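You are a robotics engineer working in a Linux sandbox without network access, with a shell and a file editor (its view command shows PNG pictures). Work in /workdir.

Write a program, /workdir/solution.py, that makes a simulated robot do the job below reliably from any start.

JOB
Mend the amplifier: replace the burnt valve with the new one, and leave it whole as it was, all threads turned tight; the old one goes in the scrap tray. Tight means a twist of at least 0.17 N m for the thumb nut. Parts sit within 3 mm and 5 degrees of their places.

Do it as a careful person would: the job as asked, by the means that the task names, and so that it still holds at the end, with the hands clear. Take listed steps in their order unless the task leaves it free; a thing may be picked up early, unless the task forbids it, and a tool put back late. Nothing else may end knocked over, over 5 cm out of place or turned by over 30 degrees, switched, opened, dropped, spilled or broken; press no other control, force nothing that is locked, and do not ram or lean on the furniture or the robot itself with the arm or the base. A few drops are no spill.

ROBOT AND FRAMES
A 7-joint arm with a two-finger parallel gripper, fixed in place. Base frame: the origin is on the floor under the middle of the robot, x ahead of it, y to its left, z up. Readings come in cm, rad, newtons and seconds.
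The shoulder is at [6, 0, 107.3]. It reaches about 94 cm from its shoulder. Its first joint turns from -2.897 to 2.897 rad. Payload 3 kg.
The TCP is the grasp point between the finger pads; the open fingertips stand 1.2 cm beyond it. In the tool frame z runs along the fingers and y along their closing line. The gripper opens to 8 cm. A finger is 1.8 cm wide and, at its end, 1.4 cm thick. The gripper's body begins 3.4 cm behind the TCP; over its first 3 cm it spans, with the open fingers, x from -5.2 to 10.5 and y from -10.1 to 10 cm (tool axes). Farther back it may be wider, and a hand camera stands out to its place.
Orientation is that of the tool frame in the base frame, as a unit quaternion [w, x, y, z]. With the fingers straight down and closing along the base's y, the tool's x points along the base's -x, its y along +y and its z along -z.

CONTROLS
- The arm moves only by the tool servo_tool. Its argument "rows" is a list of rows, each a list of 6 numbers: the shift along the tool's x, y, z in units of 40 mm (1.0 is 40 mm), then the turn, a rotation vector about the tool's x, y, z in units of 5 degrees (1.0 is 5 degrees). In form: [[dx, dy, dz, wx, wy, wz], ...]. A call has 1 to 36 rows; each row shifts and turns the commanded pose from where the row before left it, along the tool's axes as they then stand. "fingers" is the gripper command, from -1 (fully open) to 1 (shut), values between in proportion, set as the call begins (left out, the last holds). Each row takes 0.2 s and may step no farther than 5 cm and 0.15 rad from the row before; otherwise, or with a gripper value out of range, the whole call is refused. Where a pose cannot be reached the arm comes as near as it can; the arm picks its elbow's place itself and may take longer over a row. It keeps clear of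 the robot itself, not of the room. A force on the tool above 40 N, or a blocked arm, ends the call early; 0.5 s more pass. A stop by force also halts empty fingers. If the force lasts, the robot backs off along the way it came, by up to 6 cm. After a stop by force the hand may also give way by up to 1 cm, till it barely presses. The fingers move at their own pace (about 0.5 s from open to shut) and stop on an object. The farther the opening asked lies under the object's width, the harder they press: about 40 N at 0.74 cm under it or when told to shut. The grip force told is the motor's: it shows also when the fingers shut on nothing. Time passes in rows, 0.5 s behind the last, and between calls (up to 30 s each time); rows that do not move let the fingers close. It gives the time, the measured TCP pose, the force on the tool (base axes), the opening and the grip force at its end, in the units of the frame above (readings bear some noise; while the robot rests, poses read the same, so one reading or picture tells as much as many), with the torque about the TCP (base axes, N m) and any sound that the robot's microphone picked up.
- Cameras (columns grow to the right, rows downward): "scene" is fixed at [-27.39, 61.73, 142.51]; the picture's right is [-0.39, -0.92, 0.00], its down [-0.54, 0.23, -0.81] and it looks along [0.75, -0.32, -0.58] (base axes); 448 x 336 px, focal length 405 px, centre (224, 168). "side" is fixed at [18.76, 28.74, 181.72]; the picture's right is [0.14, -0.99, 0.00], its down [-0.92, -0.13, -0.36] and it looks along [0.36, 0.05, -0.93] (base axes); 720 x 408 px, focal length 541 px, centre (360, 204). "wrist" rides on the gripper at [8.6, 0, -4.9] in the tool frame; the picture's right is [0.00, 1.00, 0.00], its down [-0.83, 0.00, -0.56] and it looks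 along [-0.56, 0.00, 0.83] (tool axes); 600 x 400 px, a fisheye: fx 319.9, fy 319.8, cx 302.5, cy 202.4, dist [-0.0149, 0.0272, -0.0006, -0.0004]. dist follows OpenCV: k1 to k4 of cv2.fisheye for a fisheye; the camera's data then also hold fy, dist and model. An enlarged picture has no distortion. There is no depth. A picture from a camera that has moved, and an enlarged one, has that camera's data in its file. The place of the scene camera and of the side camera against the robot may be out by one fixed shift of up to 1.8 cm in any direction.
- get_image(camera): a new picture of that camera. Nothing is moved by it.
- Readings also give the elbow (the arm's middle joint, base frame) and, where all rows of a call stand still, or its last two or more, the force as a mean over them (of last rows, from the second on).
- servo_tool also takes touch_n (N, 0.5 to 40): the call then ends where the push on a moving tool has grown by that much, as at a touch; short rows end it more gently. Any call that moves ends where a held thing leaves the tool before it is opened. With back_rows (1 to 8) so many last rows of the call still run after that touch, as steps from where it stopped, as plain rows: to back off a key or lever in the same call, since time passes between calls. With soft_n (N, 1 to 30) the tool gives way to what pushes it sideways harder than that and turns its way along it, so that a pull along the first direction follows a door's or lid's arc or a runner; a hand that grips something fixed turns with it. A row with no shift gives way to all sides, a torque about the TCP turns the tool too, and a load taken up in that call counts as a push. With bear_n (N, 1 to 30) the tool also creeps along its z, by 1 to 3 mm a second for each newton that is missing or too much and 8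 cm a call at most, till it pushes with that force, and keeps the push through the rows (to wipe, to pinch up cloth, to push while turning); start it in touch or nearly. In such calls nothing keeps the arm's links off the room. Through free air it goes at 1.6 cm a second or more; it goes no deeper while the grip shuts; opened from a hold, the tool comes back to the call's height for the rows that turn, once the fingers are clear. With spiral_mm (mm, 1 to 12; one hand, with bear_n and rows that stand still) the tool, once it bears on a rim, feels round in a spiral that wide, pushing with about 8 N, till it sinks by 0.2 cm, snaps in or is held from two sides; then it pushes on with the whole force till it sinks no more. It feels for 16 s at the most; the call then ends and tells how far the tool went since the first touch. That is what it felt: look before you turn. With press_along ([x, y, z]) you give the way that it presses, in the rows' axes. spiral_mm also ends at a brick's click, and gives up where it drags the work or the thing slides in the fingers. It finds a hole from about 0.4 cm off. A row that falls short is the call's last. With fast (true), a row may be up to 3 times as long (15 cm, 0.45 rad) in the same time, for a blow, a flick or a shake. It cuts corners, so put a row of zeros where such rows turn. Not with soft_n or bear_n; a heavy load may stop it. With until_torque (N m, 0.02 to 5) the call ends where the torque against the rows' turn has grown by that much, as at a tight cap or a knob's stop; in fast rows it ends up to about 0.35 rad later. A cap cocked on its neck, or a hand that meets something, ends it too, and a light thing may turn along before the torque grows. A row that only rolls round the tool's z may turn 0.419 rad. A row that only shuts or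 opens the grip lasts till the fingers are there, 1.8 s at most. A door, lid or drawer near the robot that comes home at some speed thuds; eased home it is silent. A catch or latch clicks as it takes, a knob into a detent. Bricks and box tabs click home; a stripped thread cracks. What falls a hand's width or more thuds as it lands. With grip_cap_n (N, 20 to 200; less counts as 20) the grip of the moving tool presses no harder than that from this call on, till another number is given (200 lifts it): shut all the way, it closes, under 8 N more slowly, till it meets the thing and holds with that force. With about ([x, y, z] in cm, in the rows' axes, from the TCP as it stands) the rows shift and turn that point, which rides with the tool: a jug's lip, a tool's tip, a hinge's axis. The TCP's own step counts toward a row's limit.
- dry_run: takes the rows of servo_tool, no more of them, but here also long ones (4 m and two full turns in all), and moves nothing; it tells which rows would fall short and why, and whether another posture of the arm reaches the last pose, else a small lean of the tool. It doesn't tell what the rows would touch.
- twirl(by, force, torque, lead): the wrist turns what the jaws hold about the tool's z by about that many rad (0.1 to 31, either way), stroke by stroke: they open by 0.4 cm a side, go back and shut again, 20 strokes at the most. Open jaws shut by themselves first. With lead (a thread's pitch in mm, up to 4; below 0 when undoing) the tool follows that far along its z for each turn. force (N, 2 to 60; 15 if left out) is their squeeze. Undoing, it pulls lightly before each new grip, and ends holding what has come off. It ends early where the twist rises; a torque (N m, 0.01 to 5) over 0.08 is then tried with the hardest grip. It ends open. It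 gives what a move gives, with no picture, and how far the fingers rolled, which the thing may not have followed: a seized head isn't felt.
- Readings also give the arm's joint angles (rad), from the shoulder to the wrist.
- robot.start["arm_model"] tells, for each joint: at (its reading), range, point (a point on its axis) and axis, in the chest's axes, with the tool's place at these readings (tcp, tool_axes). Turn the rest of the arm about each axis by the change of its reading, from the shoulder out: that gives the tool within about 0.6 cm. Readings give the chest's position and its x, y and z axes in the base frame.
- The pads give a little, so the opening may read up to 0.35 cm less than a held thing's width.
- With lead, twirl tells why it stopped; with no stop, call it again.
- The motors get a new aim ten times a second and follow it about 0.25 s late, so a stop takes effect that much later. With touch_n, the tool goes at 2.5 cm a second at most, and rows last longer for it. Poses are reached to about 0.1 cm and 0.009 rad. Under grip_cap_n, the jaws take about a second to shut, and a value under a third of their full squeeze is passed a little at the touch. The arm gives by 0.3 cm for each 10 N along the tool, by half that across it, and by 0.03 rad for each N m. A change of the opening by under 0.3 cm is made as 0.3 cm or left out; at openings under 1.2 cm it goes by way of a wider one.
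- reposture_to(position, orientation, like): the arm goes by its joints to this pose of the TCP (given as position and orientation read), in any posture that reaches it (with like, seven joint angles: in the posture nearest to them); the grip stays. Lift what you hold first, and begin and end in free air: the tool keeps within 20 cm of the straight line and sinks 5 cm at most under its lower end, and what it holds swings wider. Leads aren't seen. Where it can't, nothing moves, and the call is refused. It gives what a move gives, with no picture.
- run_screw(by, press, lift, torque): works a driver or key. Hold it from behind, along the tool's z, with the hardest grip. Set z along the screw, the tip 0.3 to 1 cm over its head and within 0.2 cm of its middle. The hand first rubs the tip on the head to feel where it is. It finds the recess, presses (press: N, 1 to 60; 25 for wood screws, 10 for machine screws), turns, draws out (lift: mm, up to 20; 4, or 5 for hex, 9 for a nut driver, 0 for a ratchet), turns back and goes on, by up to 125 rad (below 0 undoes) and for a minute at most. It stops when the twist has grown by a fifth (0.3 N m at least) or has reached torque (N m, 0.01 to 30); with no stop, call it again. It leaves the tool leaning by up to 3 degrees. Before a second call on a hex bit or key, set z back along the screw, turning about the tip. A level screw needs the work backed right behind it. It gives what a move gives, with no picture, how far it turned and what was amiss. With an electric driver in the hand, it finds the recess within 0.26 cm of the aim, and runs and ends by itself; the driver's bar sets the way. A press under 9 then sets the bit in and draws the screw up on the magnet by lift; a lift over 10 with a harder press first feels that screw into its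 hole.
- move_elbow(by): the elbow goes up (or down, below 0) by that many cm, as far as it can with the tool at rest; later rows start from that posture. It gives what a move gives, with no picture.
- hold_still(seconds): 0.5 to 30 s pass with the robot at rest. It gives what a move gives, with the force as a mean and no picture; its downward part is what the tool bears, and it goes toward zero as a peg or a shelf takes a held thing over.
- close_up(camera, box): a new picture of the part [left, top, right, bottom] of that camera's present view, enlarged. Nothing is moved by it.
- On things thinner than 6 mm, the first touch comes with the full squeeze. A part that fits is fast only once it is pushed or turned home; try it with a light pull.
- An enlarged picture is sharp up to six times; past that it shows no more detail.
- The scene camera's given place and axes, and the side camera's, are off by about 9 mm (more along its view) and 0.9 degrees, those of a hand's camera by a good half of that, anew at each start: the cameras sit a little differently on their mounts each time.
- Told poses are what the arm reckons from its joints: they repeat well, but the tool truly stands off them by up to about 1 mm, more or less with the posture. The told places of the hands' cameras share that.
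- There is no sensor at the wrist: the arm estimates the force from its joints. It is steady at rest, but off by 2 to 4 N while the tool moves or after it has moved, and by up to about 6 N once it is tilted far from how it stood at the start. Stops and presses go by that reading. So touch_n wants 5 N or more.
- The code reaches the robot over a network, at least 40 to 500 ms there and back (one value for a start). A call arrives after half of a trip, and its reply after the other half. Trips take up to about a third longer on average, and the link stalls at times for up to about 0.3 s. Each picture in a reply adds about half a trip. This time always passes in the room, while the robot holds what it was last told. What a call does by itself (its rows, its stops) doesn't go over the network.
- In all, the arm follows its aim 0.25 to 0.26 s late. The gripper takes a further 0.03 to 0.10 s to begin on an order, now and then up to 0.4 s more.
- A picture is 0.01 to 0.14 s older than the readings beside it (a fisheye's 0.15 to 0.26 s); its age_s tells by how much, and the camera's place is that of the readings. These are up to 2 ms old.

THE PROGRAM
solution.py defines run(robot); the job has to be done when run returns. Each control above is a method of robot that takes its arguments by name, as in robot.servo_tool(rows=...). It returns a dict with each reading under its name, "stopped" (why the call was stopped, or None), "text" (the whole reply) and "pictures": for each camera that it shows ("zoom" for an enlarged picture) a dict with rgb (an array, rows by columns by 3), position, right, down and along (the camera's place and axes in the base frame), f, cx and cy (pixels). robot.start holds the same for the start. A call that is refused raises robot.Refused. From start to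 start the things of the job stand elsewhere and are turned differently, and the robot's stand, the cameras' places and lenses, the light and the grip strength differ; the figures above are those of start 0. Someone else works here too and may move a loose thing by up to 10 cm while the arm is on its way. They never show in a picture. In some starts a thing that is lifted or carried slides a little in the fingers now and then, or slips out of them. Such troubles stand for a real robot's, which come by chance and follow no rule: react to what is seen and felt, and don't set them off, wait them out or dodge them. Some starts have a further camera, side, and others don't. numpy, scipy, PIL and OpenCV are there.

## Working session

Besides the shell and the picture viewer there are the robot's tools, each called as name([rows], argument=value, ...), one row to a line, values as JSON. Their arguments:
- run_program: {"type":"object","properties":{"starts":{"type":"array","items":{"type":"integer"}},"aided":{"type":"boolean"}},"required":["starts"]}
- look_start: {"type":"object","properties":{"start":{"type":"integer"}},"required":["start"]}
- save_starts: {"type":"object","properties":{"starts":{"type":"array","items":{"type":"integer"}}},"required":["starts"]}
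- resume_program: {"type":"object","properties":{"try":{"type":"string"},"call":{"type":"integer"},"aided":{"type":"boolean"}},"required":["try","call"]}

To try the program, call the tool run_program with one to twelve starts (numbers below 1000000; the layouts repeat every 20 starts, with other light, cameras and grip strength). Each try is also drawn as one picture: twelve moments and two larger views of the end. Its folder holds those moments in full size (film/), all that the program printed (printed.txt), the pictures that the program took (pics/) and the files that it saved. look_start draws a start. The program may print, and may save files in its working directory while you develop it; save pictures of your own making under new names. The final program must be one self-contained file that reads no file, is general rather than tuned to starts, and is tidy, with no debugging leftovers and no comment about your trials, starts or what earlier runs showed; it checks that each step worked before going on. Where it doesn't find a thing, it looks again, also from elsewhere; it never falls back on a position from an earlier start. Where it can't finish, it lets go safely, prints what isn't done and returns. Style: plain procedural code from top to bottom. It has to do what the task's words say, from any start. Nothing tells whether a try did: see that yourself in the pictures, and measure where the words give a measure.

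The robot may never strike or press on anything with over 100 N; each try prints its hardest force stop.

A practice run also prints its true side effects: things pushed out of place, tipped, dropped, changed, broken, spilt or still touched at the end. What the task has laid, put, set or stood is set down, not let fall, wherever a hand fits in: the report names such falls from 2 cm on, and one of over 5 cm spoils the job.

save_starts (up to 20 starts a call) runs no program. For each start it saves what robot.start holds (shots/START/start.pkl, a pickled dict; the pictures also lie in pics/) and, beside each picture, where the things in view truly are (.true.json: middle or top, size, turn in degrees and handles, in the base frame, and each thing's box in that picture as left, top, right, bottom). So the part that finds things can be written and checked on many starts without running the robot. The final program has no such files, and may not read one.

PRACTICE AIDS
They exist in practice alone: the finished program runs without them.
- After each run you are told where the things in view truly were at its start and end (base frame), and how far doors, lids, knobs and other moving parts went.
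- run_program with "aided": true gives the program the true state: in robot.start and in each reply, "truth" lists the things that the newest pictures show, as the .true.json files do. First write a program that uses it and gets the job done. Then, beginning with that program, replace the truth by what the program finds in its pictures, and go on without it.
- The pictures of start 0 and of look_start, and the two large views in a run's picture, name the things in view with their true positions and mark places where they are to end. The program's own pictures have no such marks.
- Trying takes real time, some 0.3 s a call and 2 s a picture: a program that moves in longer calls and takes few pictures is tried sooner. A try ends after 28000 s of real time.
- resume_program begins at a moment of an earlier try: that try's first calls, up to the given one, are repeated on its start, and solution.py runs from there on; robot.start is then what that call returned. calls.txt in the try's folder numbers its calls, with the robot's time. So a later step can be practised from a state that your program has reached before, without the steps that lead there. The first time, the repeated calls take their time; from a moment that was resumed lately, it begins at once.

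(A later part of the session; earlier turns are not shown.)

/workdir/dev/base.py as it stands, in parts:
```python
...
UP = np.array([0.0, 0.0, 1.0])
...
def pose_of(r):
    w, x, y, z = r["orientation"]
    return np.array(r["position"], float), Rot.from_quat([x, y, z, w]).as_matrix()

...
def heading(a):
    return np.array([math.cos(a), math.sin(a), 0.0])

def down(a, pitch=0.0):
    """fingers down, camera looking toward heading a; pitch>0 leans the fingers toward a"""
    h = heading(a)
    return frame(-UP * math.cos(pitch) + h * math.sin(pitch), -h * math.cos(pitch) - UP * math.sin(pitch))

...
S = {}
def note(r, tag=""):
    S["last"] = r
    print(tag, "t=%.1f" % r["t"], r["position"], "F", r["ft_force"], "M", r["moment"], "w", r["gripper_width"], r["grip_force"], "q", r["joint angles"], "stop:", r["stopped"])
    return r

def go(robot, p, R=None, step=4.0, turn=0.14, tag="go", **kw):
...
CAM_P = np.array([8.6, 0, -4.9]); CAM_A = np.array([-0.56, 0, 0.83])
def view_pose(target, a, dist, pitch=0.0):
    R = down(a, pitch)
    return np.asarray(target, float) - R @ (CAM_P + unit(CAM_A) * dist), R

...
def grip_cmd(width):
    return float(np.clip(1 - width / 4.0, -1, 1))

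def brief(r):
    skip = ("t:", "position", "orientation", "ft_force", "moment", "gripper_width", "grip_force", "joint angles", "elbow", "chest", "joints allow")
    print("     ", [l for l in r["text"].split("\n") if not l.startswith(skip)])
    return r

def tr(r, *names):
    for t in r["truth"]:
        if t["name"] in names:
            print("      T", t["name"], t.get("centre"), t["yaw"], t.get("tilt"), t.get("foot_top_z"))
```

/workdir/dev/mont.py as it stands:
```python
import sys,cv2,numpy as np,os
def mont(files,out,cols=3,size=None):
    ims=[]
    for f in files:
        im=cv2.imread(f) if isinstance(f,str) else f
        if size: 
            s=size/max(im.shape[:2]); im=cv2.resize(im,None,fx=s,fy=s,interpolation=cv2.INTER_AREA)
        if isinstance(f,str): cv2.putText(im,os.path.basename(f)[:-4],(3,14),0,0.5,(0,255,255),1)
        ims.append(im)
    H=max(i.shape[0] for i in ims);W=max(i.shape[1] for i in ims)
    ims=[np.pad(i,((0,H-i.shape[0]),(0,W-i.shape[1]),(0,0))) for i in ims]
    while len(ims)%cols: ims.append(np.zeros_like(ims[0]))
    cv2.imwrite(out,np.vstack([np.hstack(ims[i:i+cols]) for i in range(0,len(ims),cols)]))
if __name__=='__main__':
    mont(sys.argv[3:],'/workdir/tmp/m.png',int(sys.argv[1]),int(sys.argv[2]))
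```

View /workdir/tmp/m.png

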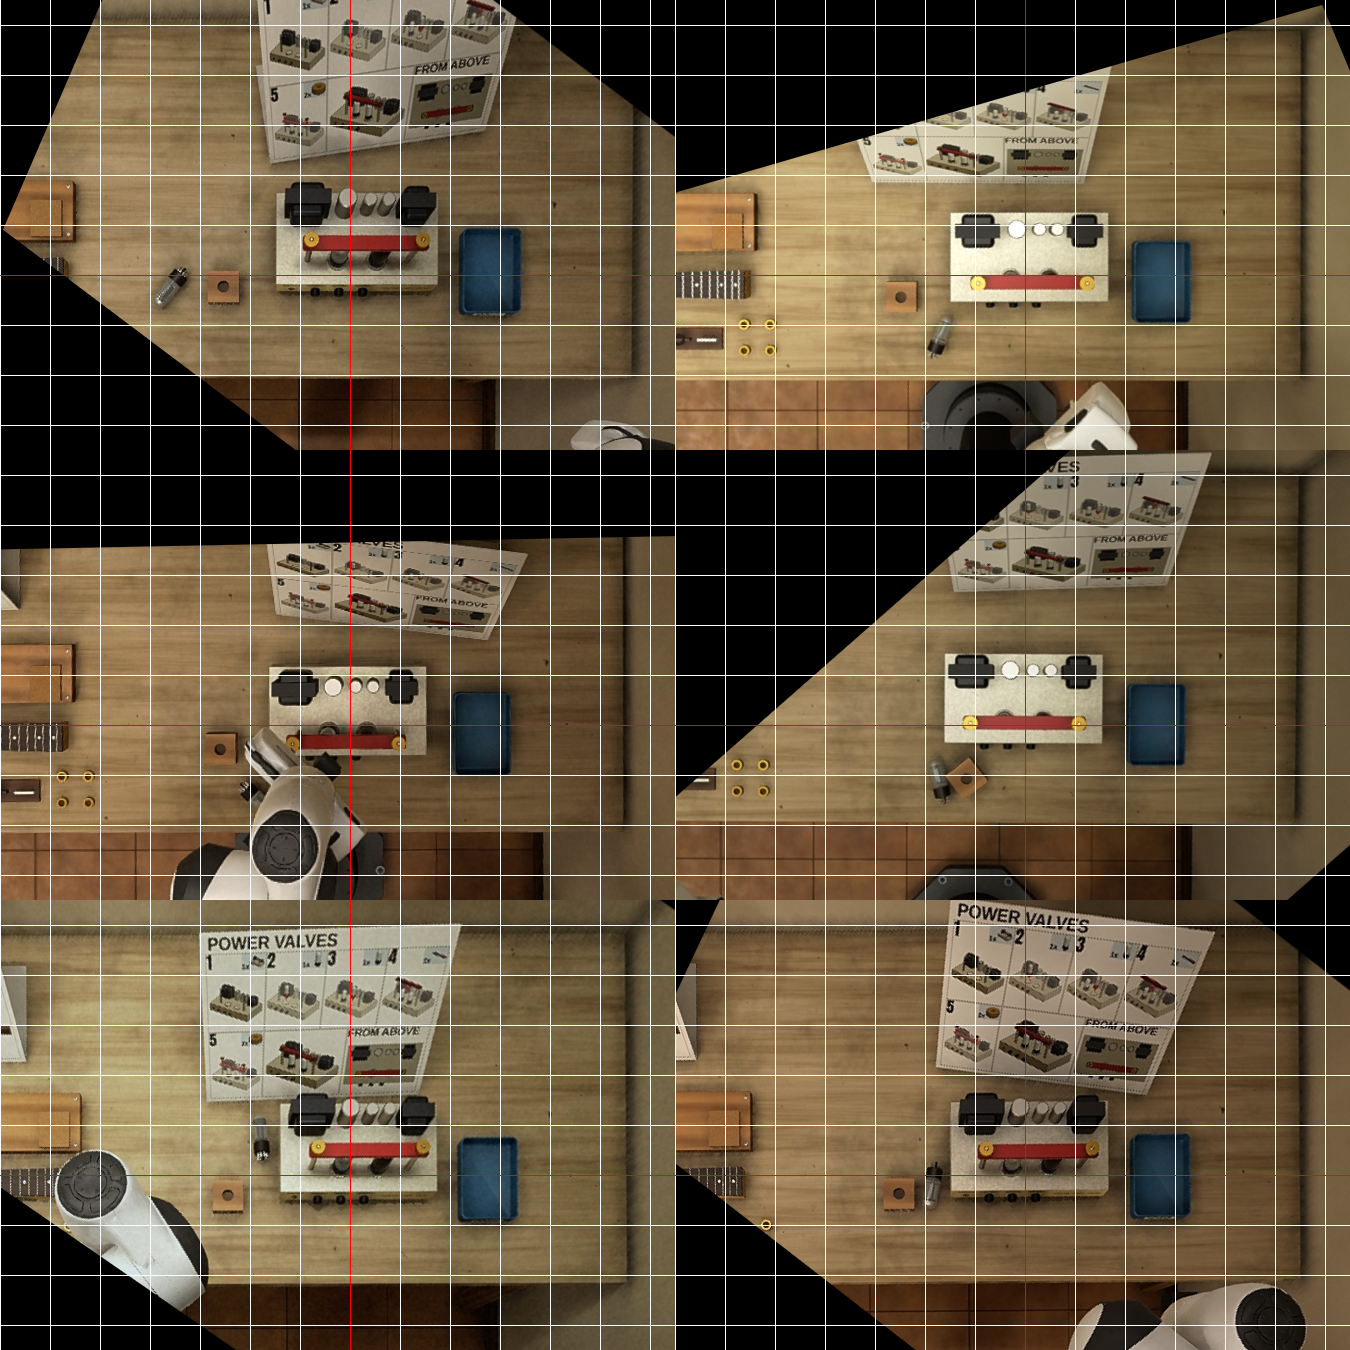

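```bash
cd /workdir; cat >> dev/base.py <<'EOF'

O = np.array([53.25, 39.8, 0]); A = math.radians(45)
U = heading(A - math.pi / 2); V = heading(A)
def W(u, v, z):
    return O + u * U + v * V + z * UP
def fingers(robot, width=None, cap=None):
    kw = {} if cap is None else {"grip_cap_n": cap}
    return note(robot.servo_tool(rows=[[0] * 6] * 3, fingers=1 if width is None else grip_cmd(width), **kw), "fingers")
def turn_to(robot, p, a):
    """long turn via heading A"""
    p0, R0 = pose_of(S["last"])
    q7 = S["last"]["joint angles"][6]
    if q7 < -2.0:
        go(robot, p0, R0 @ Rot.from_rotvec([0, 0, 2.0]).as_matrix())
    if q7 > 1.2:
        go(robot, p0, R0 @ Rot.from_rotvec([0, 0, -1.0]).as_matrix())
    go(robot, p, down(a))
EOF
cat dev/base.py > solution.py; cat >> solution.py <<'EOF'

def run(robot):
    S["last"] = robot.start
    p, R = pose_of(robot.start)
    go(robot, p + [0, 0, 4], R)
    turn_to(robot, W(20, -15, 98), A)
    go(robot, W(20, -15, 77), down(A))
    brief(go(robot, W(20, -15, 74.8), down(A), step=0.3, touch_n=6))
    fingers(robot, 4)
    go(robot, W(20, -15, 98), down(A))
    go(robot, W(9.2, 0, 98), down(A))
    go(robot, W(9.2, 0, 92), down(A))
    go(robot, W(9.2, 0, 90.35), down(A), step=1)
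    for i in range(6):
        r = brief(note(robot.twirl(by=-31, force=20, lead=-1.0)))
        if r["gripper_width"] < 2.8:
            break
    p, R = pose_of(r)
    go(robot, p + [0, 0, 2.0], R, step=0.5)
    go(robot, p + [0, 0, 6], R)
    turn_to(robot, W(26, -15, 98), A)
    go(robot, W(26, -15, 77), down(A))
    brief(go(robot, W(26, -15, 74.8), down(A), step=0.3, touch_n=6))
    fingers(robot, 4)
    go(robot, W(26, -15, 98), down(A))
    B = A + math.pi / 2
    go(robot, W(0, 0, 98), down(B))
    go(robot, W(0, 0, 91), down(B))
    go(robot, W(0, 0, 88.9), down(B), step=1)
    z = robot.get_image(camera="wrist")
    fingers(robot, None, 30)
    z = robot.get_image(camera="wrist")
    go(robot, W(0, 0, 92.5), down(B), step=0.3)
    z = robot.get_image(camera="wrist")
    tr(z, "retainer bar", "thumb nut")
    go(robot, W(0, 0, 96), down(B))
    z = robot.close_up(camera="scene", box=[140, 100, 220, 180])
    go(robot, W(6, -16.5, 96), down(B))
    go(robot, W(6, -16.5, 77), down(B))
    brief(go(robot, W(6, -16.5, 74.8), down(B), step=0.3, touch_n=6))
    fingers(robot, 4)
    go(robot, W(6, -16.5, 98), down(B))
    go(robot, W(3.6, 0, 98), down(B), fingers=grip_cmd(5))
    z = robot.get_image(camera="wrist")
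    tr(z, "retainer bar", "thumb nut")
EOF
```

```text
(no output)
```

resume_program(try="runs/005_start0", call=20, aided=true)

```text
start 0: the program ran to its end; ended at 440 s after 38 calls; force stops 0; side effects: none; picture: runs/006_start0/film.png
truly, at the start (base frame, cm): retainer bar middle [53.3, 39.8, 88.4], turned -45.0 degrees; valve middle [50.7, 42.3, 83.2], turned -45.0 degrees; valve middle [25.7, 62.0, 75.5], turned 104.0 degrees; thumb nut middle [46.7, 46.3, 89.5], turned -45.0 degrees; thumb nut middle [59.8, 33.3, 89.5], turned -45.0 degrees; burnt valve middle [55.8, 37.3, 83.2], turned -45.0 degrees; scrap tray top [70.9, 20.7, 74.4], turned -45.0 degrees
truly, at the end (base frame, cm): retainer bar middle [45.8, 23.8, 74.5], turned -45.0 degrees; valve middle [50.7, 42.3, 83.2], turned -45.0 degrees; valve middle [25.7, 62.0, 75.5], turned 104.0 degrees; thumb nut middle [56.9, 15.0, 74.6], turned 121.0 degrees; thumb nut middle [61.0, 10.9, 74.6], turned 131.0 degrees; burnt valve middle [55.8, 37.3, 83.2], turned -45.0 degrees; scrap tray top [70.9, 20.7, 74.4], turned -45.0 degrees; valve amplifier middle [55.6, 42.1, 82.1], turned -45.0 degrees; scrap tray middle [70.9, 20.7, 75.5], turned -45.0 degrees; amplifier leaflet middle [78.9, 60.9, 87.3], turned -36.0 degrees; valve holder middle [32.8, 54.7, 75.1], turned -45.0 degrees
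] stop: None
     err [-0.04  0.   -0.07] 0.0057
go t=415.4 [53.2, 39.83, 88.89] F [0.2, -0.9, 0.6] M [0.23, 0.01, 0.13] w 4.03 0.1 q [0.169, 0.515, 0.562, 1.95, -0.372, 0.778, -1.415] stop: None
     err [-0.05  0.03 -0.01] 0.0072
fingers t=418.4 [53.19, 39.83, 88.89] F [0.6, -1.1, 1.9] M [0.43, 0.22, 0.16] w 2.35 28.1 q [0.171, 0.515, 0.56, 1.948, -0.374, 0.782, -1.415] stop: None
go t=422.8 [53.24, 39.77, 92.56] F [1.2, -0.7, -2.1] M [0.12, 0.12, 0.09] w 2.35 27.9 q [0.145, 0.452, 0.593, 1.939, -0.325, 0.848, -1.447] stop: None
     err [-0.01 -0.03  0.06] 0.0045
      T retainer bar [53.3, 39.8, 92.0] -45.0 1 [91.5, 92.6]
      T thumb nut [56.9, 15.0, 74.6] 121.0 0 [74.0, 75.3]
      T thumb nut [61.0, 10.9, 74.6] 131.0 0 [74.0, 75.3]
go t=424.7 [53.2, 39.83, 96.01] F [1.1, -0.6, -1.5] M [0.14, 0.16, 0.03] w 2.35 27.7 q [0.134, 0.396, 0.614, 1.915, -0.291, 0.922, -1.464] stop: None
     err [-0.05  0.03  0.01] 0.0072
go t=427.5 [45.85, 23.86, 95.9] F [0.7, -0.2, -1.1] M [0.03, 0.07, -0.01] w 2.35 27.4 q [-0.079, -0.098, 0.618, 2.482, 0.089, 0.742, -1.885] stop: None
     err [ 0.02 -0.03 -0.1 ] 0.0045
go t=429.5 [45.88, 23.93, 76.97] F [1.4, 0.4, 0.4] M [-0.08, 0.13, 0.1] w 2.35 28.1 q [0.112, 0.45, 0.337, 2.456, -0.539, 0.293, -1.421] stop: None
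     err [ 0.05  0.04 -0.03] 0.0065
go t=432.3 [45.85, 23.83, 75.22] F [0.0, -1.3, 1.1] M [0.14, 0.05, 0.18] w 2.35 28.3 q [0.136, 0.504, 0.302, 2.435, -0.569, 0.265, -1.401] stop: stopped in row 8: the force on the tool changed by as much as was asked; the commanded pose now lies on the row's line, as far along as the tool got
     err [ 0.02 -0.06  0.42] 0.004
      ["stopped in row 8: the force on the tool changed by as much as was asked; the commanded pose now lies on the row's line, as far along as the tool got"]
fingers t=434.2 [45.85, 23.83, 75.22] F [-0.4, -1.7, 1.4] M [0.2, -0.12, 0.07] w 4.06 0.2 q [0.136, 0.504, 0.302, 2.435, -0.569, 0.265, -1.401] stop: None
go t=436.6 [45.75, 24.02, 98.03] F [1.1, -0.3, -0.6] M [-0.05, 0.13, -0.02] w 4.06 0.0 q [-0.12, -0.152, 0.665, 2.463, 0.124, 0.805, -1.906] stop: None
     err [-0.08  0.13  0.03] 0.0047
go t=438.6 [55.81, 37.2, 98.05] F [0.9, -1.2, -0.4] M [0.05, 0.01, 0.04] w 5.05 0.0 q [0.037, 0.389, 0.663, 1.883, -0.29, 0.969, -1.525] stop: None
     err [ 0.01 -0.05  0.05] 0.0021
      T retainer bar [45.8, 23.8, 74.5] -45.0 0 [74.0, 75.0]
      T thumb nut [56.9, 15.0, 74.6] 121.0 0 [74.0, 75.3]
      T thumb nut [61.0, 10.9, 74.6] 131.0 0 [74.0, 75.3]
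```

```bash
cd /workdir; d=$(ls -d runs/* | tail -1); grep -v '^     err' $d/printed.txt | cut -c1-200 | sed 's/ q \[.*\] stop/ stop/' | head -60; ls $d/pics/*.png
```

```text
go t=201.2 [46.74, 46.31, 97.74] F [0.5, -0.5, -0.1] M [-0.08, 0.15, 0.1] w 2.38 19.6 stop: None
go t=205.2 [46.77, 46.3, 97.74] F [1.3, -1.0, 1.4] M [0.17, 0.23, 0.1] w 2.38 18.8 stop: None
go t=209.2 [56.54, 15.05, 97.94] F [0.9, 0.2, 0.0] M [-0.01, 0.06, 0.08] w 2.38 19.4 stop: None
go t=211.4 [56.76, 15.08, 76.93] F [0.6, -1.5, 0.3] M [0.15, 0.16, 0.04] w 2.38 19.2 stop: None
go t=213.7 [56.87, 14.99, 75.73] F [0.3, -1.1, 2.3] M [0.1, 0.2, 0.08] w 2.38 19.0 stop: stopped in row 7: the force on the tool changed by as muc
      ["stopped in row 7: the force on the tool changed by as much as was asked; the commanded pose now lies on the row's line, as far along as the tool got"]
fingers t=215.5 [56.8, 15.01, 75.76] F [0.8, -1.0, 1.0] M [0.11, 0.19, 0.05] w 3.97 0.0 stop: None
go t=217.7 [56.77, 15.04, 97.98] F [0.7, -0.3, -1.4] M [0.08, 0.08, 0.01] w 3.97 0.0 stop: None
go t=219.8 [59.79, 33.28, 98.08] F [1.2, -2.4, 0.9] M [0.33, 0.04, -0.04] w 3.97 0.1 stop: None
go t=221.2 [59.78, 33.36, 92.0] F [0.4, -0.3, 0.4] M [0.13, -0.05, 0.02] w 3.97 0.1 stop: None
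go t=222.7 [59.75, 33.28, 90.32] F [0.7, -1.6, 1.3] M [0.17, 0.08, 0.0] w 3.97 0.0 stop: None
 t=286.7 [59.73, 33.29, 90.63] F [0.2, 0.4, -0.1] M [0.0, 0.09, 0.07] w 3.83 0.0 stop: None
      ['mean force: [0.2, 0.45, -0.07]', 'fingers rolled: -16.232', 'strokes: 6']
 t=358.5 [59.72, 33.29, 90.93] F [1.3, -0.9, -0.6] M [0.13, 0.15, 0.04] w 3.83 0.0 stop: None
      ['mean force: [1.33, -0.92, -0.64]', 'fingers rolled: -15.708', 'strokes: 6']
 t=389.5 [59.76, 33.26, 91.53] F [0.0, 0.0, -2.0] M [0.04, 0.06, -0.06] w 2.44 19.2 stop: it has come off its thread and is still held
      ['fingers rolled: -6.283', 'strokes: 3', 'stopped: it has come off its thread and is still held']
go t=391.3 [59.77, 33.29, 93.52] F [-0.9, -0.9, -0.9] M [0.03, -0.02, 0.03] w 2.44 19.1 stop: None
go t=392.7 [59.67, 33.16, 97.53] F [0.0, -0.7, -1.4] M [0.11, 0.13, 0.09] w 2.44 18.9 stop: None
go t=396.6 [59.75, 33.19, 97.48] F [0.7, 0.0, -1.2] M [0.11, 0.06, 0.04] w 2.44 18.7 stop: None
go t=400.3 [60.96, 10.85, 98.02] F [0.1, 1.9, -1.4] M [-0.08, 0.09, -0.04] w 2.44 18.9 stop: None
go t=402.5 [61.08, 10.74, 77.02] F [0.4, -1.0, 1.2] M [0.12, 0.16, 0.07] w 2.44 19.1 stop: None
go t=405.0 [60.98, 10.85, 75.52] F [0.2, -1.1, 2.5] M [0.09, 0.17, 0.04] w 2.44 18.8 stop: stopped in row 7: the force on the tool changed by as m
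      ["stopped in row 7: the force on the tool changed by as much as was asked; the commanded pose now lies on the row's line, as far along as the tool got"]
fingers t=406.6 [60.99, 10.84, 75.51] F [0.7, -1.1, 1.9] M [0.08, 0.17, 0.03] w 4.03 0.1 stop: None
go t=408.9 [60.98, 10.78, 98.08] F [0.9, -0.2, -1.2] M [0.1, 0.04, 0.04] w 4.03 0.1 stop: None
go t=412.2 [53.4, 39.83, 98.01] F [1.2, -0.9, 1.3] M [0.13, 0.12, 0.08] w 4.03 0.1 stop: None
go t=413.7 [53.21, 39.8, 90.93] F [-0.3, -0.6, 0.3] M [0.1, 0.03, 0.03] w 4.03 0.1 stop: None
go t=415.4 [53.2, 39.83, 88.89] F [0.2, -0.9, 0.6] M [0.23, 0.01, 0.13] w 4.03 0.1 stop: None
fingers t=418.4 [53.19, 39.83, 88.89] F [0.6, -1.1, 1.9] M [0.43, 0.22, 0.16] w 2.35 28.1 stop: None
go t=422.8 [53.24, 39.77, 92.56] F [1.2, -0.7, -2.1] M [0.12, 0.12, 0.09] w 2.35 27.9 stop: None
      T retainer bar [53.3, 39.8, 92.0] -45.0 1 [91.5, 92.6]
      T thumb nut [56.9, 15.0, 74.6] 121.0 0 [74.0, 75.3]
      T thumb nut [61.0, 10.9, 74.6] 131.0 0 [74.0, 75.3]
go t=424.7 [53.2, 39.83, 96.01] F [1.1, -0.6, -1.5] M [0.14, 0.16, 0.03] w 2.35 27.7 stop: None
go t=427.5 [45.85, 23.86, 95.9] F [0.7, -0.2, -1.1] M [0.03, 0.07, -0.01] w 2.35 27.4 stop: None
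go t=429.5 [45.88, 23.93, 76.97] F [1.4, 0.4, 0.4] M [-0.08, 0.13, 0.1] w 2.35 28.1 stop: None
go t=432.3 [45.85, 23.83, 75.22] F [0.0, -1.3, 1.1] M [0.14, 0.05, 0.18] w 2.35 28.3 stop: stopped in row 8: the force on the tool changed by as m
      ["stopped in row 8: the force on the tool changed by as much as was asked; the commanded pose now lies on the row's line, as far along as the tool got"]
fingers t=434.2 [45.85, 23.83, 75.22] F [-0.4, -1.7, 1.4] M [0.2, -0.12, 0.07] w 4.06 0.2 stop: None
go t=436.6 [45.75, 24.02, 98.03] F [1.1, -0.3, -0.6] M [-0.05, 0.13, -0.02] w 4.06 0.0 stop: None
go t=438.6 [55.81, 37.2, 98.05] F [0.9, -1.2, -0.4] M [0.05, 0.01, 0.04] w 5.05 0.0 stop: None
      T retainer bar [45.8, 23.8, 74.5] -45.0 0 [74.0, 75.0]
      T thumb nut [56.9, 15.0, 74.6] 121.0 0 [74.0, 75.3]
      T thumb nut [61.0, 10.9, 74.6] 131.0 0 [74.0, 75.3]
runs/006_start0/pics/061_wrist.png
runs/006_start0/pics/063_wrist.png
runs/006_start0/pics/065_wrist.png
runs/006_start0/pics/067_zoom.png
runs/006_start0/pics/075_wrist.png
```

```bash
cd /workdir; python3 dev/mont.py 2 600 runs/006_start0/pics/0{63,65,75}_wrist.png runs/006_start0/pics/067_zoom.png; tail -1 runs/006_start0/calls.txt
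cat dev/base.py > solution.py; cat >> solution.py <<'EOF'

def zoom_at(robot, P, half, cam="wrist"):
    p, R = pose_of(S["last"])
    c = R.T @ (np.asarray(P) - p) - CAM_P
    x, y, z = c[1], c @ [-0.8271, 0, -0.5622], c @ [-0.5622, 0, 0.8271]
    r = math.hypot(x, y); th = math.atan2(r, z)
    u, v = 302.5 + 320 * th * x / r + 15 * 10 / z, 202.4 + 320 * th * y / r
    box = [int(max(0, u - half)), int(max(0, v - half)), int(min(600, u + half)), int(min(400, v + half))]
    return robot.close_up(camera=cam, box=box)

def run(robot):
    S["last"] = robot.start
    B = A + math.pi / 2
    p, R = view_pose(W(3.6, 0, 82), A, 17, math.radians(30))
    go(robot, W(3.6, -8, 98), down(A))
    go(robot, p, R)
    zoom_at(robot, W(3.6, 0, 83), 110)
    go(robot, W(3.6, -8, 98), down(A))
    go(robot, W(3.6, 0, 98), down(B))
    go(robot, W(3.6, 0, 90), down(B))
    brief(go(robot, W(3.6, 0, 85.6), down(B), step=1, touch_n=8))
    fingers(robot, None, 30)
    z = robot.get_image(camera="wrist")
    for k in range(5):
        go(robot, W(3.6, 0, 85.6 + 0.4 * (k + 1)), down(B), step=0.2)
        tr(S["last"], "burnt valve")
    go(robot, W(3.6, 0, 90), down(B), step=1)
    z = robot.get_image(camera="wrist")
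    go(robot, W(3.6, 0, 100), down(B))
    z = robot.get_image(camera="wrist")
    tr(z, "burnt valve")
    z = robot.close_up(camera="side", box=[300, 170, 380, 240])
    go(robot, W(3.6, 0, 102), down(B))
    p, R = view_pose(W(3.6, 0, 80), A, 24, math.radians(-25))
    go(robot, W(3.6, 8, 104), down(A))
    go(robot, W(3.6, 8, 99), down(A))
    zoom_at(robot, W(3.6, 0, 80), 35)
EOF
```

```text
58 439.1 s get_image
```

View /workdir/tmp/m.png

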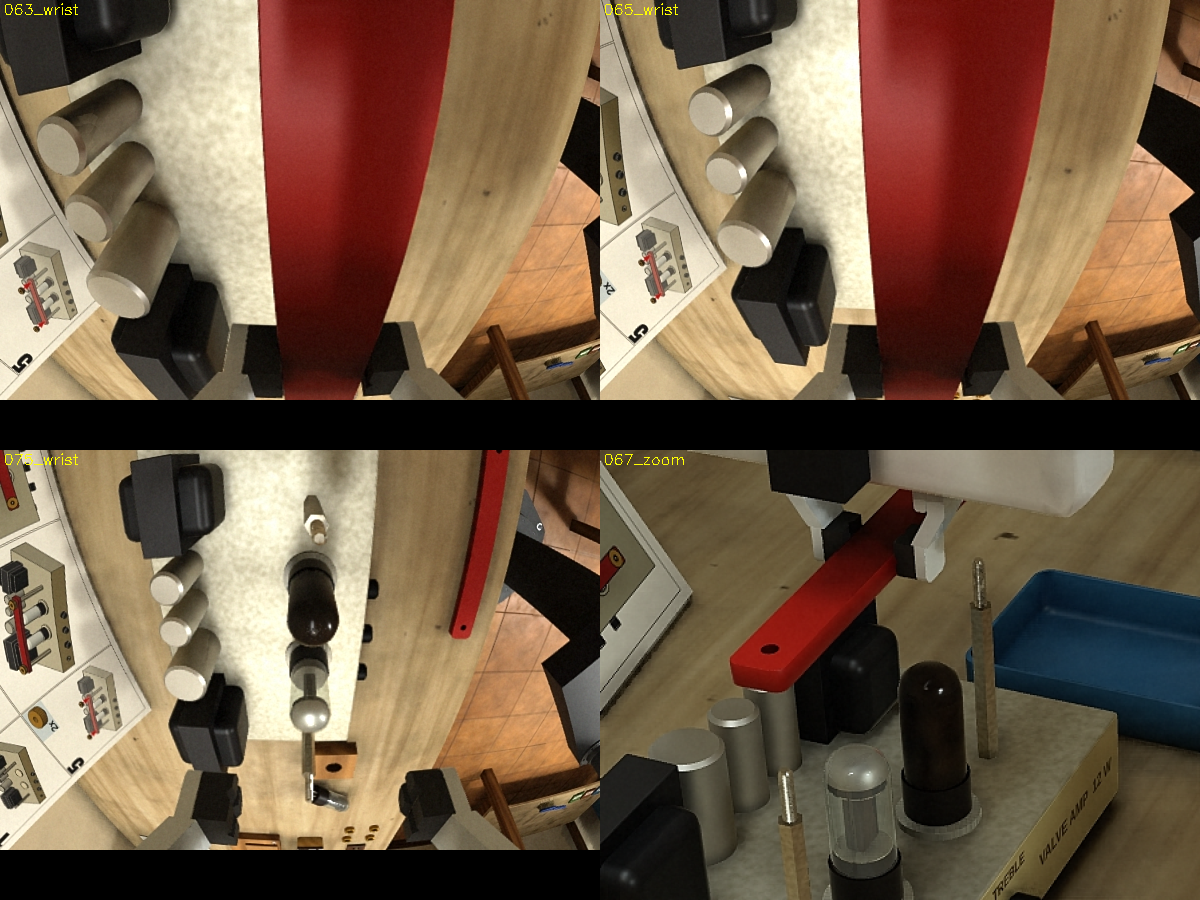

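```bash
cd /workdir; sed -i 's|^    B = A + math.pi / 2$|    B = A - math.pi / 2|' solution.py; python3 - <<'EOF'
s=open('/workdir/solution.py').read()
i=s.index('def zoom_at'); j=s.index('def run')
open('/workdir/dev/base.py','a').write('\n'+s[i:j])
s=s.replace("    go(robot, W(3.6, 0, 102), down(B))\n","")
open('/workdir/solution.py','w').write(s)
EOF
```

```text
(no output)
```

resume_program(try="runs/006_start0", call=57, aided=true)

```text
start 0: the program ran to its end; ended at 477 s after 22 calls; force stops 0; side effects: burnt valve is still touched; picture: runs/007_start0/film.png
truly, at the start (base frame, cm): retainer bar middle [53.3, 39.8, 88.4], turned -45.0 degrees; valve middle [50.7, 42.3, 83.2], turned -45.0 degrees; valve middle [25.7, 62.0, 75.5], turned 104.0 degrees; thumb nut middle [46.7, 46.3, 89.5], turned -45.0 degrees; thumb nut middle [59.8, 33.3, 89.5], turned -45.0 degrees; burnt valve middle [55.8, 37.3, 83.2], turned -45.0 degrees; scrap tray top [70.9, 20.7, 74.4], turned -45.0 degrees
truly, at the end (base frame, cm): retainer bar middle [45.8, 23.8, 74.5], turned -45.0 degrees; valve middle [50.7, 42.3, 83.2], turned -45.0 degrees; valve middle [25.7, 62.0, 75.5], turned 104.0 degrees; thumb nut middle [56.9, 15.0, 74.6], turned 121.0 degrees; thumb nut middle [61.0, 10.9, 74.6], turned 131.0 degrees; burnt valve middle [61.4, 42.8, 96.6], turned 45.0 degrees; scrap tray top [70.9, 20.7, 74.4], turned -45.0 degrees; valve amplifier middle [55.6, 42.1, 82.1], turned -45.0 degrees; amplifier leaflet middle [78.9, 60.9, 87.3], turned -36.0 degrees; scrap tray middle [70.9, 20.7, 75.5], turned -45.0 degrees; valve holder middle [32.8, 54.7, 75.1], turned -45.0 degrees
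 [-0.06, 0.19, 0.1] w 5.05 0.0 q [0.339, 0.454, 0.323, 1.936, -0.194, 0.78, 1.552] stop: None
     err [0.03 0.05 0.05] 0.0031
go t=454.4 [55.78, 37.2, 85.54] F [2.2, -0.4, 0.0] M [0.08, 0.32, 0.06] w 5.05 0.0 q [0.332, 0.539, 0.321, 1.939, -0.25, 0.702, 1.587] stop: None
     err [-0.02 -0.05 -0.06] 0.0047
      []
fingers t=456.7 [55.8, 37.21, 85.55] F [2.2, -0.2, 0.2] M [0.07, 0.31, 0.05] w 2.84 27.4 q [0.332, 0.539, 0.321, 1.937, -0.25, 0.703, 1.587] stop: None
go t=459.1 [55.8, 37.21, 85.55] F [1.9, -3.0, -10.1] M [0.17, 0.45, 0.04] w 2.84 28.2 q [0.335, 0.538, 0.319, 1.939, -0.251, 0.703, 1.59] stop: None
     err [ 0.   -0.04 -0.45] 0.0014
      T burnt valve [55.8, 37.3, 83.2] -45.0 0 [78.6, 87.7]
go t=461.2 [55.78, 37.38, 86.88] F [0.7, -0.1, -0.9] M [-0.01, 0.13, 0.0] w 2.84 27.4 q [0.335, 0.513, 0.323, 1.941, -0.246, 0.719, 1.59] stop: None
     err [-0.02  0.13  0.48] 0.0084
      T burnt valve [55.8, 37.4, 84.4] -45.0 0 [79.9, 89.0]
go t=462.4 [55.81, 37.23, 86.77] F [0.1, -0.1, 0.2] M [-0.03, 0.05, -0.01] w 2.84 27.7 q [0.33, 0.517, 0.326, 1.937, -0.236, 0.724, 1.587] stop: None
     err [ 0.01 -0.02 -0.03] 0.0081
      T burnt valve [55.8, 37.3, 84.4] -46.0 0 [79.8, 88.9]
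go t=464.1 [55.82, 37.28, 87.26] F [-0.3, -0.4, -0.8] M [-0.04, -0.03, -0.07] w 2.84 27.7 q [0.332, 0.511, 0.326, 1.93, -0.236, 0.745, 1.58] stop: None
     err [0.02 0.03 0.06] 0.0065
      T burnt valve [55.8, 37.3, 84.8] -45.0 1 [80.3, 89.4]
go t=465.4 [55.73, 37.25, 87.57] F [0.6, 1.2, -1.1] M [-0.15, 0.07, 0.03] w 2.84 27.0 q [0.332, 0.499, 0.326, 1.944, -0.239, 0.733, 1.583] stop: None
     err [-0.07 -0.   -0.03] 0.0065
      T burnt valve [55.7, 37.3, 85.1] -45.0 0 [80.6, 89.7]
go t=467.0 [55.8, 37.25, 89.96] F [-1.3, 0.7, -0.1] M [0.0, -0.11, 0.11] w 2.84 27.6 q [0.319, 0.457, 0.342, 1.937, -0.208, 0.778, 1.56] stop: None
     err [ 0.   -0.   -0.04] 0.0047
go t=469.4 [55.86, 37.28, 100.13] F [0.3, -0.2, -1.2] M [-0.01, 0.03, 0.04] w 2.84 27.2 q [0.304, 0.309, 0.368, 1.866, -0.134, 0.993, 1.513] stop: None
     err [0.06 0.03 0.13] 0.0042
      T burnt valve [55.8, 37.3, 97.6] -45.0 0 [93.1, 102.2]
go t=474.4 [61.45, 42.92, 103.92] F [-0.1, -0.8, -0.4] M [0.1, 0.03, 0.04] w 2.84 27.5 q [0.218, 0.579, 0.585, 1.428, -0.326, 1.234, 0.063] stop: None
     err [-0.    0.01 -0.08] 0.0147
go t=475.9 [61.44, 42.86, 98.97] F [-0.3, -0.1, 0.7] M [0.06, -0.08, 0.07] w 2.84 27.3 q [0.22, 0.616, 0.565, 1.497, -0.351, 1.129, 0.061] stop: None
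     err [-0.01 -0.05 -0.03] 0.0053
```

```bash
cd /workdir; d=$(ls -d runs/* | tail -1); ls $d/pics/*.png;  python3 dev/mont.py 3 600 $(ls $d/pics/*.png | tail -6)
```

```text
runs/007_start0/pics/079_zoom.png
runs/007_start0/pics/085_wrist.png
runs/007_start0/pics/093_wrist.png
runs/007_start0/pics/095_wrist.png
runs/007_start0/pics/096_zoom.png
runs/007_start0/pics/099_zoom.png
```

View /workdir/tmp/m.png

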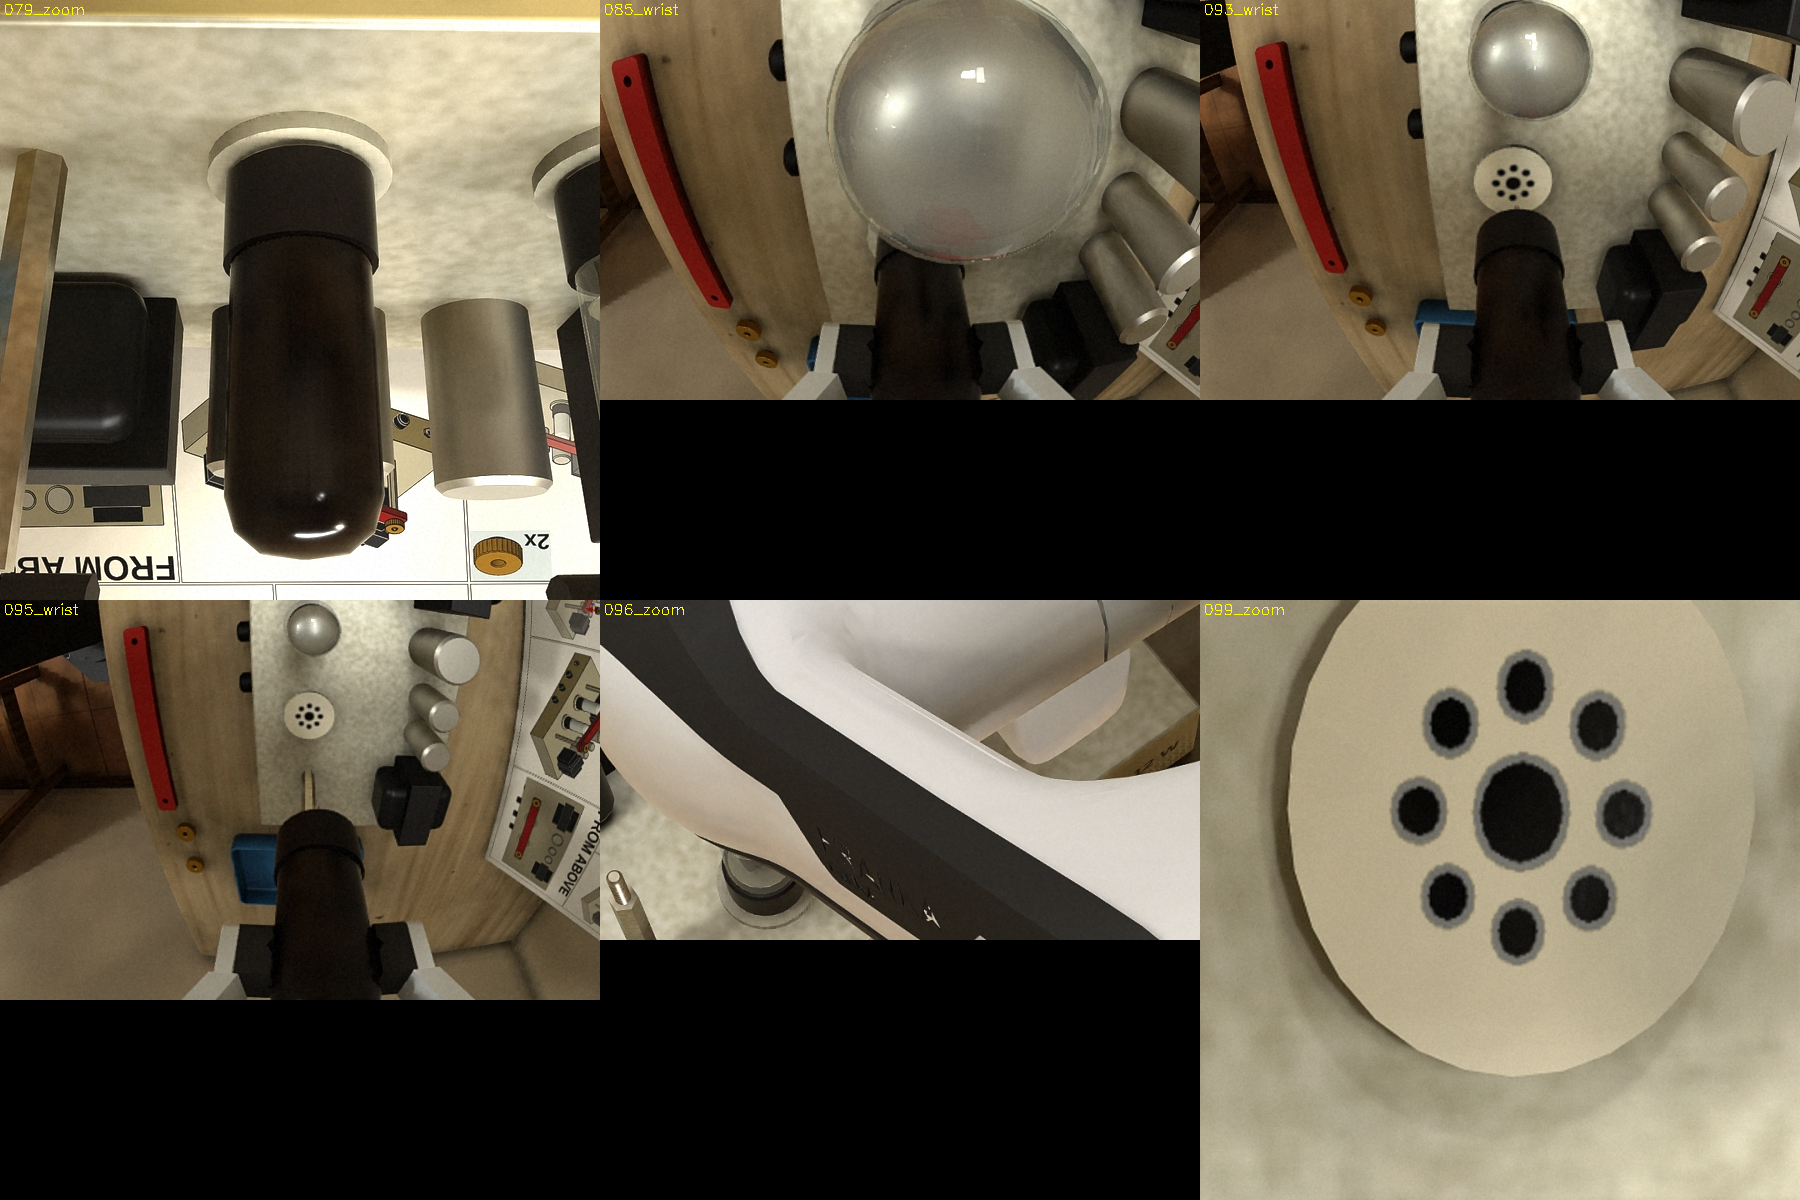

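```bash
cd /workdir; cat dev/base.py > solution.py; cat >> solution.py <<'EOF'

def run(robot):
    S["last"] = robot.start
    B = A - math.pi / 2
    go(robot, W(3.6, 0, 98), down(A))
    go(robot, W(3.6, 0, 98), down(B))
    go(robot, W(3.6, 0, 90), down(B))
    go(robot, W(3.6, 0, 85.8), down(B), step=1, touch_n=8)
    fingers(robot, None, 30)
    go(robot, W(3.6, 0, 88), down(B), step=0.3)
    for ang, du in ((0, 0), (6, 0), (12, 0), (22, 0), (45, 0), (0, 0.15), (0, 0.3)):
        print("=========", ang, du)
        Rr = down(B + math.radians(ang))
        go(robot, W(3.6, du, 88), Rr)
        r = go(robot, W(3.6, du, 85.2), Rr, step=0.2, touch_n=6)
        tr(r, "burnt valve")
        r = brief(go(robot, W(3.6, du, 85.0), Rr, step=0.2, touch_n=22))
        r = robot.get_image(camera="wrist")
        tr(r, "burnt valve")
        go(robot, W(3.6, du, 88), Rr, step=0.3)
EOF
```

```text
(no output)
```

resume_program(try="runs/006_start0", call=57, aided=true)

```text
start 0: the program ran to its end; ended at 527 s after 41 calls; force stops 0; side effects: burnt valve is still touched; picture: runs/008_start0/film.png
truly, at the start (base frame, cm): retainer bar middle [53.3, 39.8, 88.4], turned -45.0 degrees; valve middle [50.7, 42.3, 83.2], turned -45.0 degrees; valve middle [25.7, 62.0, 75.5], turned 104.0 degrees; thumb nut middle [46.7, 46.3, 89.5], turned -45.0 degrees; thumb nut middle [59.8, 33.3, 89.5], turned -45.0 degrees; burnt valve middle [55.8, 37.3, 83.2], turned -45.0 degrees; scrap tray top [70.9, 20.7, 74.4], turned -45.0 degrees
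truly, at the end (base frame, cm): retainer bar middle [45.8, 23.8, 74.5], turned -45.0 degrees; valve middle [50.7, 42.3, 83.2], turned -45.0 degrees; valve middle [25.7, 62.0, 75.5], turned 104.0 degrees; thumb nut middle [56.9, 15.0, 74.6], turned 121.0 degrees; thumb nut middle [61.0, 10.9, 74.6], turned 131.0 degrees; burnt valve middle [56.1, 37.5, 84.5], turned -45.0 degrees; scrap tray top [70.9, 20.7, 74.4], turned -45.0 degrees; valve amplifier middle [55.6, 42.1, 82.1], turned -45.0 degrees; scrap tray middle [70.9, 20.7, 75.5], turned -45.0 degrees; valve holder middle [32.8, 54.7, 75.1], turned -45.0 degrees; amplifier leaflet middle [78.9, 60.9, 87.3], turned -36.0 degrees
8.7, 87.8]
go t=500.7 [55.8, 37.3, 85.87] F [-3.4, -0.8, 19.6] M [-0.13, 0.3, 0.09] w 2.84 28.3 q [0.367, 0.531, 0.288, 1.937, -0.225, 0.703, 0.789] stop: None
     err [0.   0.05 0.87] 0.0028
      []
      T burnt valve [55.8, 37.3, 83.2] 0.0 1 [78.7, 87.8]
go t=504.1 [55.77, 37.13, 87.14] F [1.7, 0.4, -1.3] M [0.01, 0.29, 0.02] w 2.84 27.8 q [0.361, 0.503, 0.293, 1.943, -0.215, 0.728, 0.78] stop: None
     err [-0.03 -0.12 -0.86] 0.0035
========= 0 0.15
go t=506.4 [55.96, 37.4, 87.98] F [-0.5, -0.6, -0.5] M [0.04, 0.02, 0.01] w 2.84 27.8 q [0.492, 0.48, 0.157, 1.932, -0.099, 0.74, 1.489] stop: None
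     err [ 0.06  0.04 -0.02] 0.0072
go t=508.9 [55.86, 37.29, 86.92] F [-0.8, -2.2, 0.5] M [-0.04, 0.23, 0.02] w 2.84 26.6 q [0.497, 0.497, 0.152, 1.934, -0.105, 0.724, 1.499] stop: stopped in row 8: the force on the tool changed by as much as was asked; the commanded pose now lies on the row's line, as far along as the tool got
     err [-0.04 -0.07  1.72] 0.0065
      T burnt valve [55.9, 37.3, 84.3] -45.0 1 [79.8, 88.9]
go t=511.9 [55.93, 37.37, 85.88] F [-5.5, -6.0, 16.0] M [-0.4, 0.58, 0.09] w 2.84 27.8 q [0.504, 0.522, 0.145, 1.925, -0.113, 0.714, 1.504] stop: None
     err [0.03 0.01 0.88] 0.0105
      []
      T burnt valve [55.9, 37.3, 83.3] -45.0 2 [78.7, 87.8]
go t=516.2 [55.96, 37.37, 87.11] F [0.9, 0.0, -0.3] M [-0.04, 0.2, 0.02] w 2.84 27.8 q [0.496, 0.492, 0.152, 1.941, -0.099, 0.707, 1.494] stop: None
     err [ 0.06  0.01 -0.89] 0.0107
========= 0 0.3
go t=517.4 [55.98, 37.5, 87.87] F [0.5, -0.4, -0.4] M [0.13, 0.09, 0.09] w 2.84 28.2 q [0.504, 0.48, 0.148, 1.934, -0.112, 0.731, 1.496] stop: None
     err [-0.03  0.03 -0.13] 0.0111
go t=519.8 [55.99, 37.5, 87.06] F [0.9, -0.4, 1.9] M [0.12, 0.2, 0.17] w 2.84 27.4 q [0.506, 0.496, 0.145, 1.934, -0.113, 0.716, 1.497] stop: stopped in row 7: the force on the tool changed by as much as was asked; the commanded pose now lies on the row's line, as far along as the tool got
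     err [-0.02  0.03  1.86] 0.0111
      T burnt valve [56.0, 37.4, 84.5] -45.0 1 [79.9, 89.0]
go t=523.0 [55.91, 37.39, 85.84] F [-6.6, -7.8, 19.9] M [-0.1, 0.42, 0.16] w 2.84 28.4 q [0.508, 0.524, 0.141, 1.923, -0.11, 0.712, 1.501] stop: None
     err [-0.1  -0.08  0.84] 0.0095
      []
      T burnt valve [55.9, 37.3, 83.2] -45.0 2 [78.7, 87.8]
go t=526.4 [56.1, 37.54, 87.15] F [-0.5, 0.7, 0.6] M [-0.01, -0.04, 0.06] w 2.84 28.3 q [0.497, 0.496, 0.15, 1.93, -0.094, 0.716, 1.489] stop: None
     err [ 0.09  0.07 -0.85] 0.0117
```

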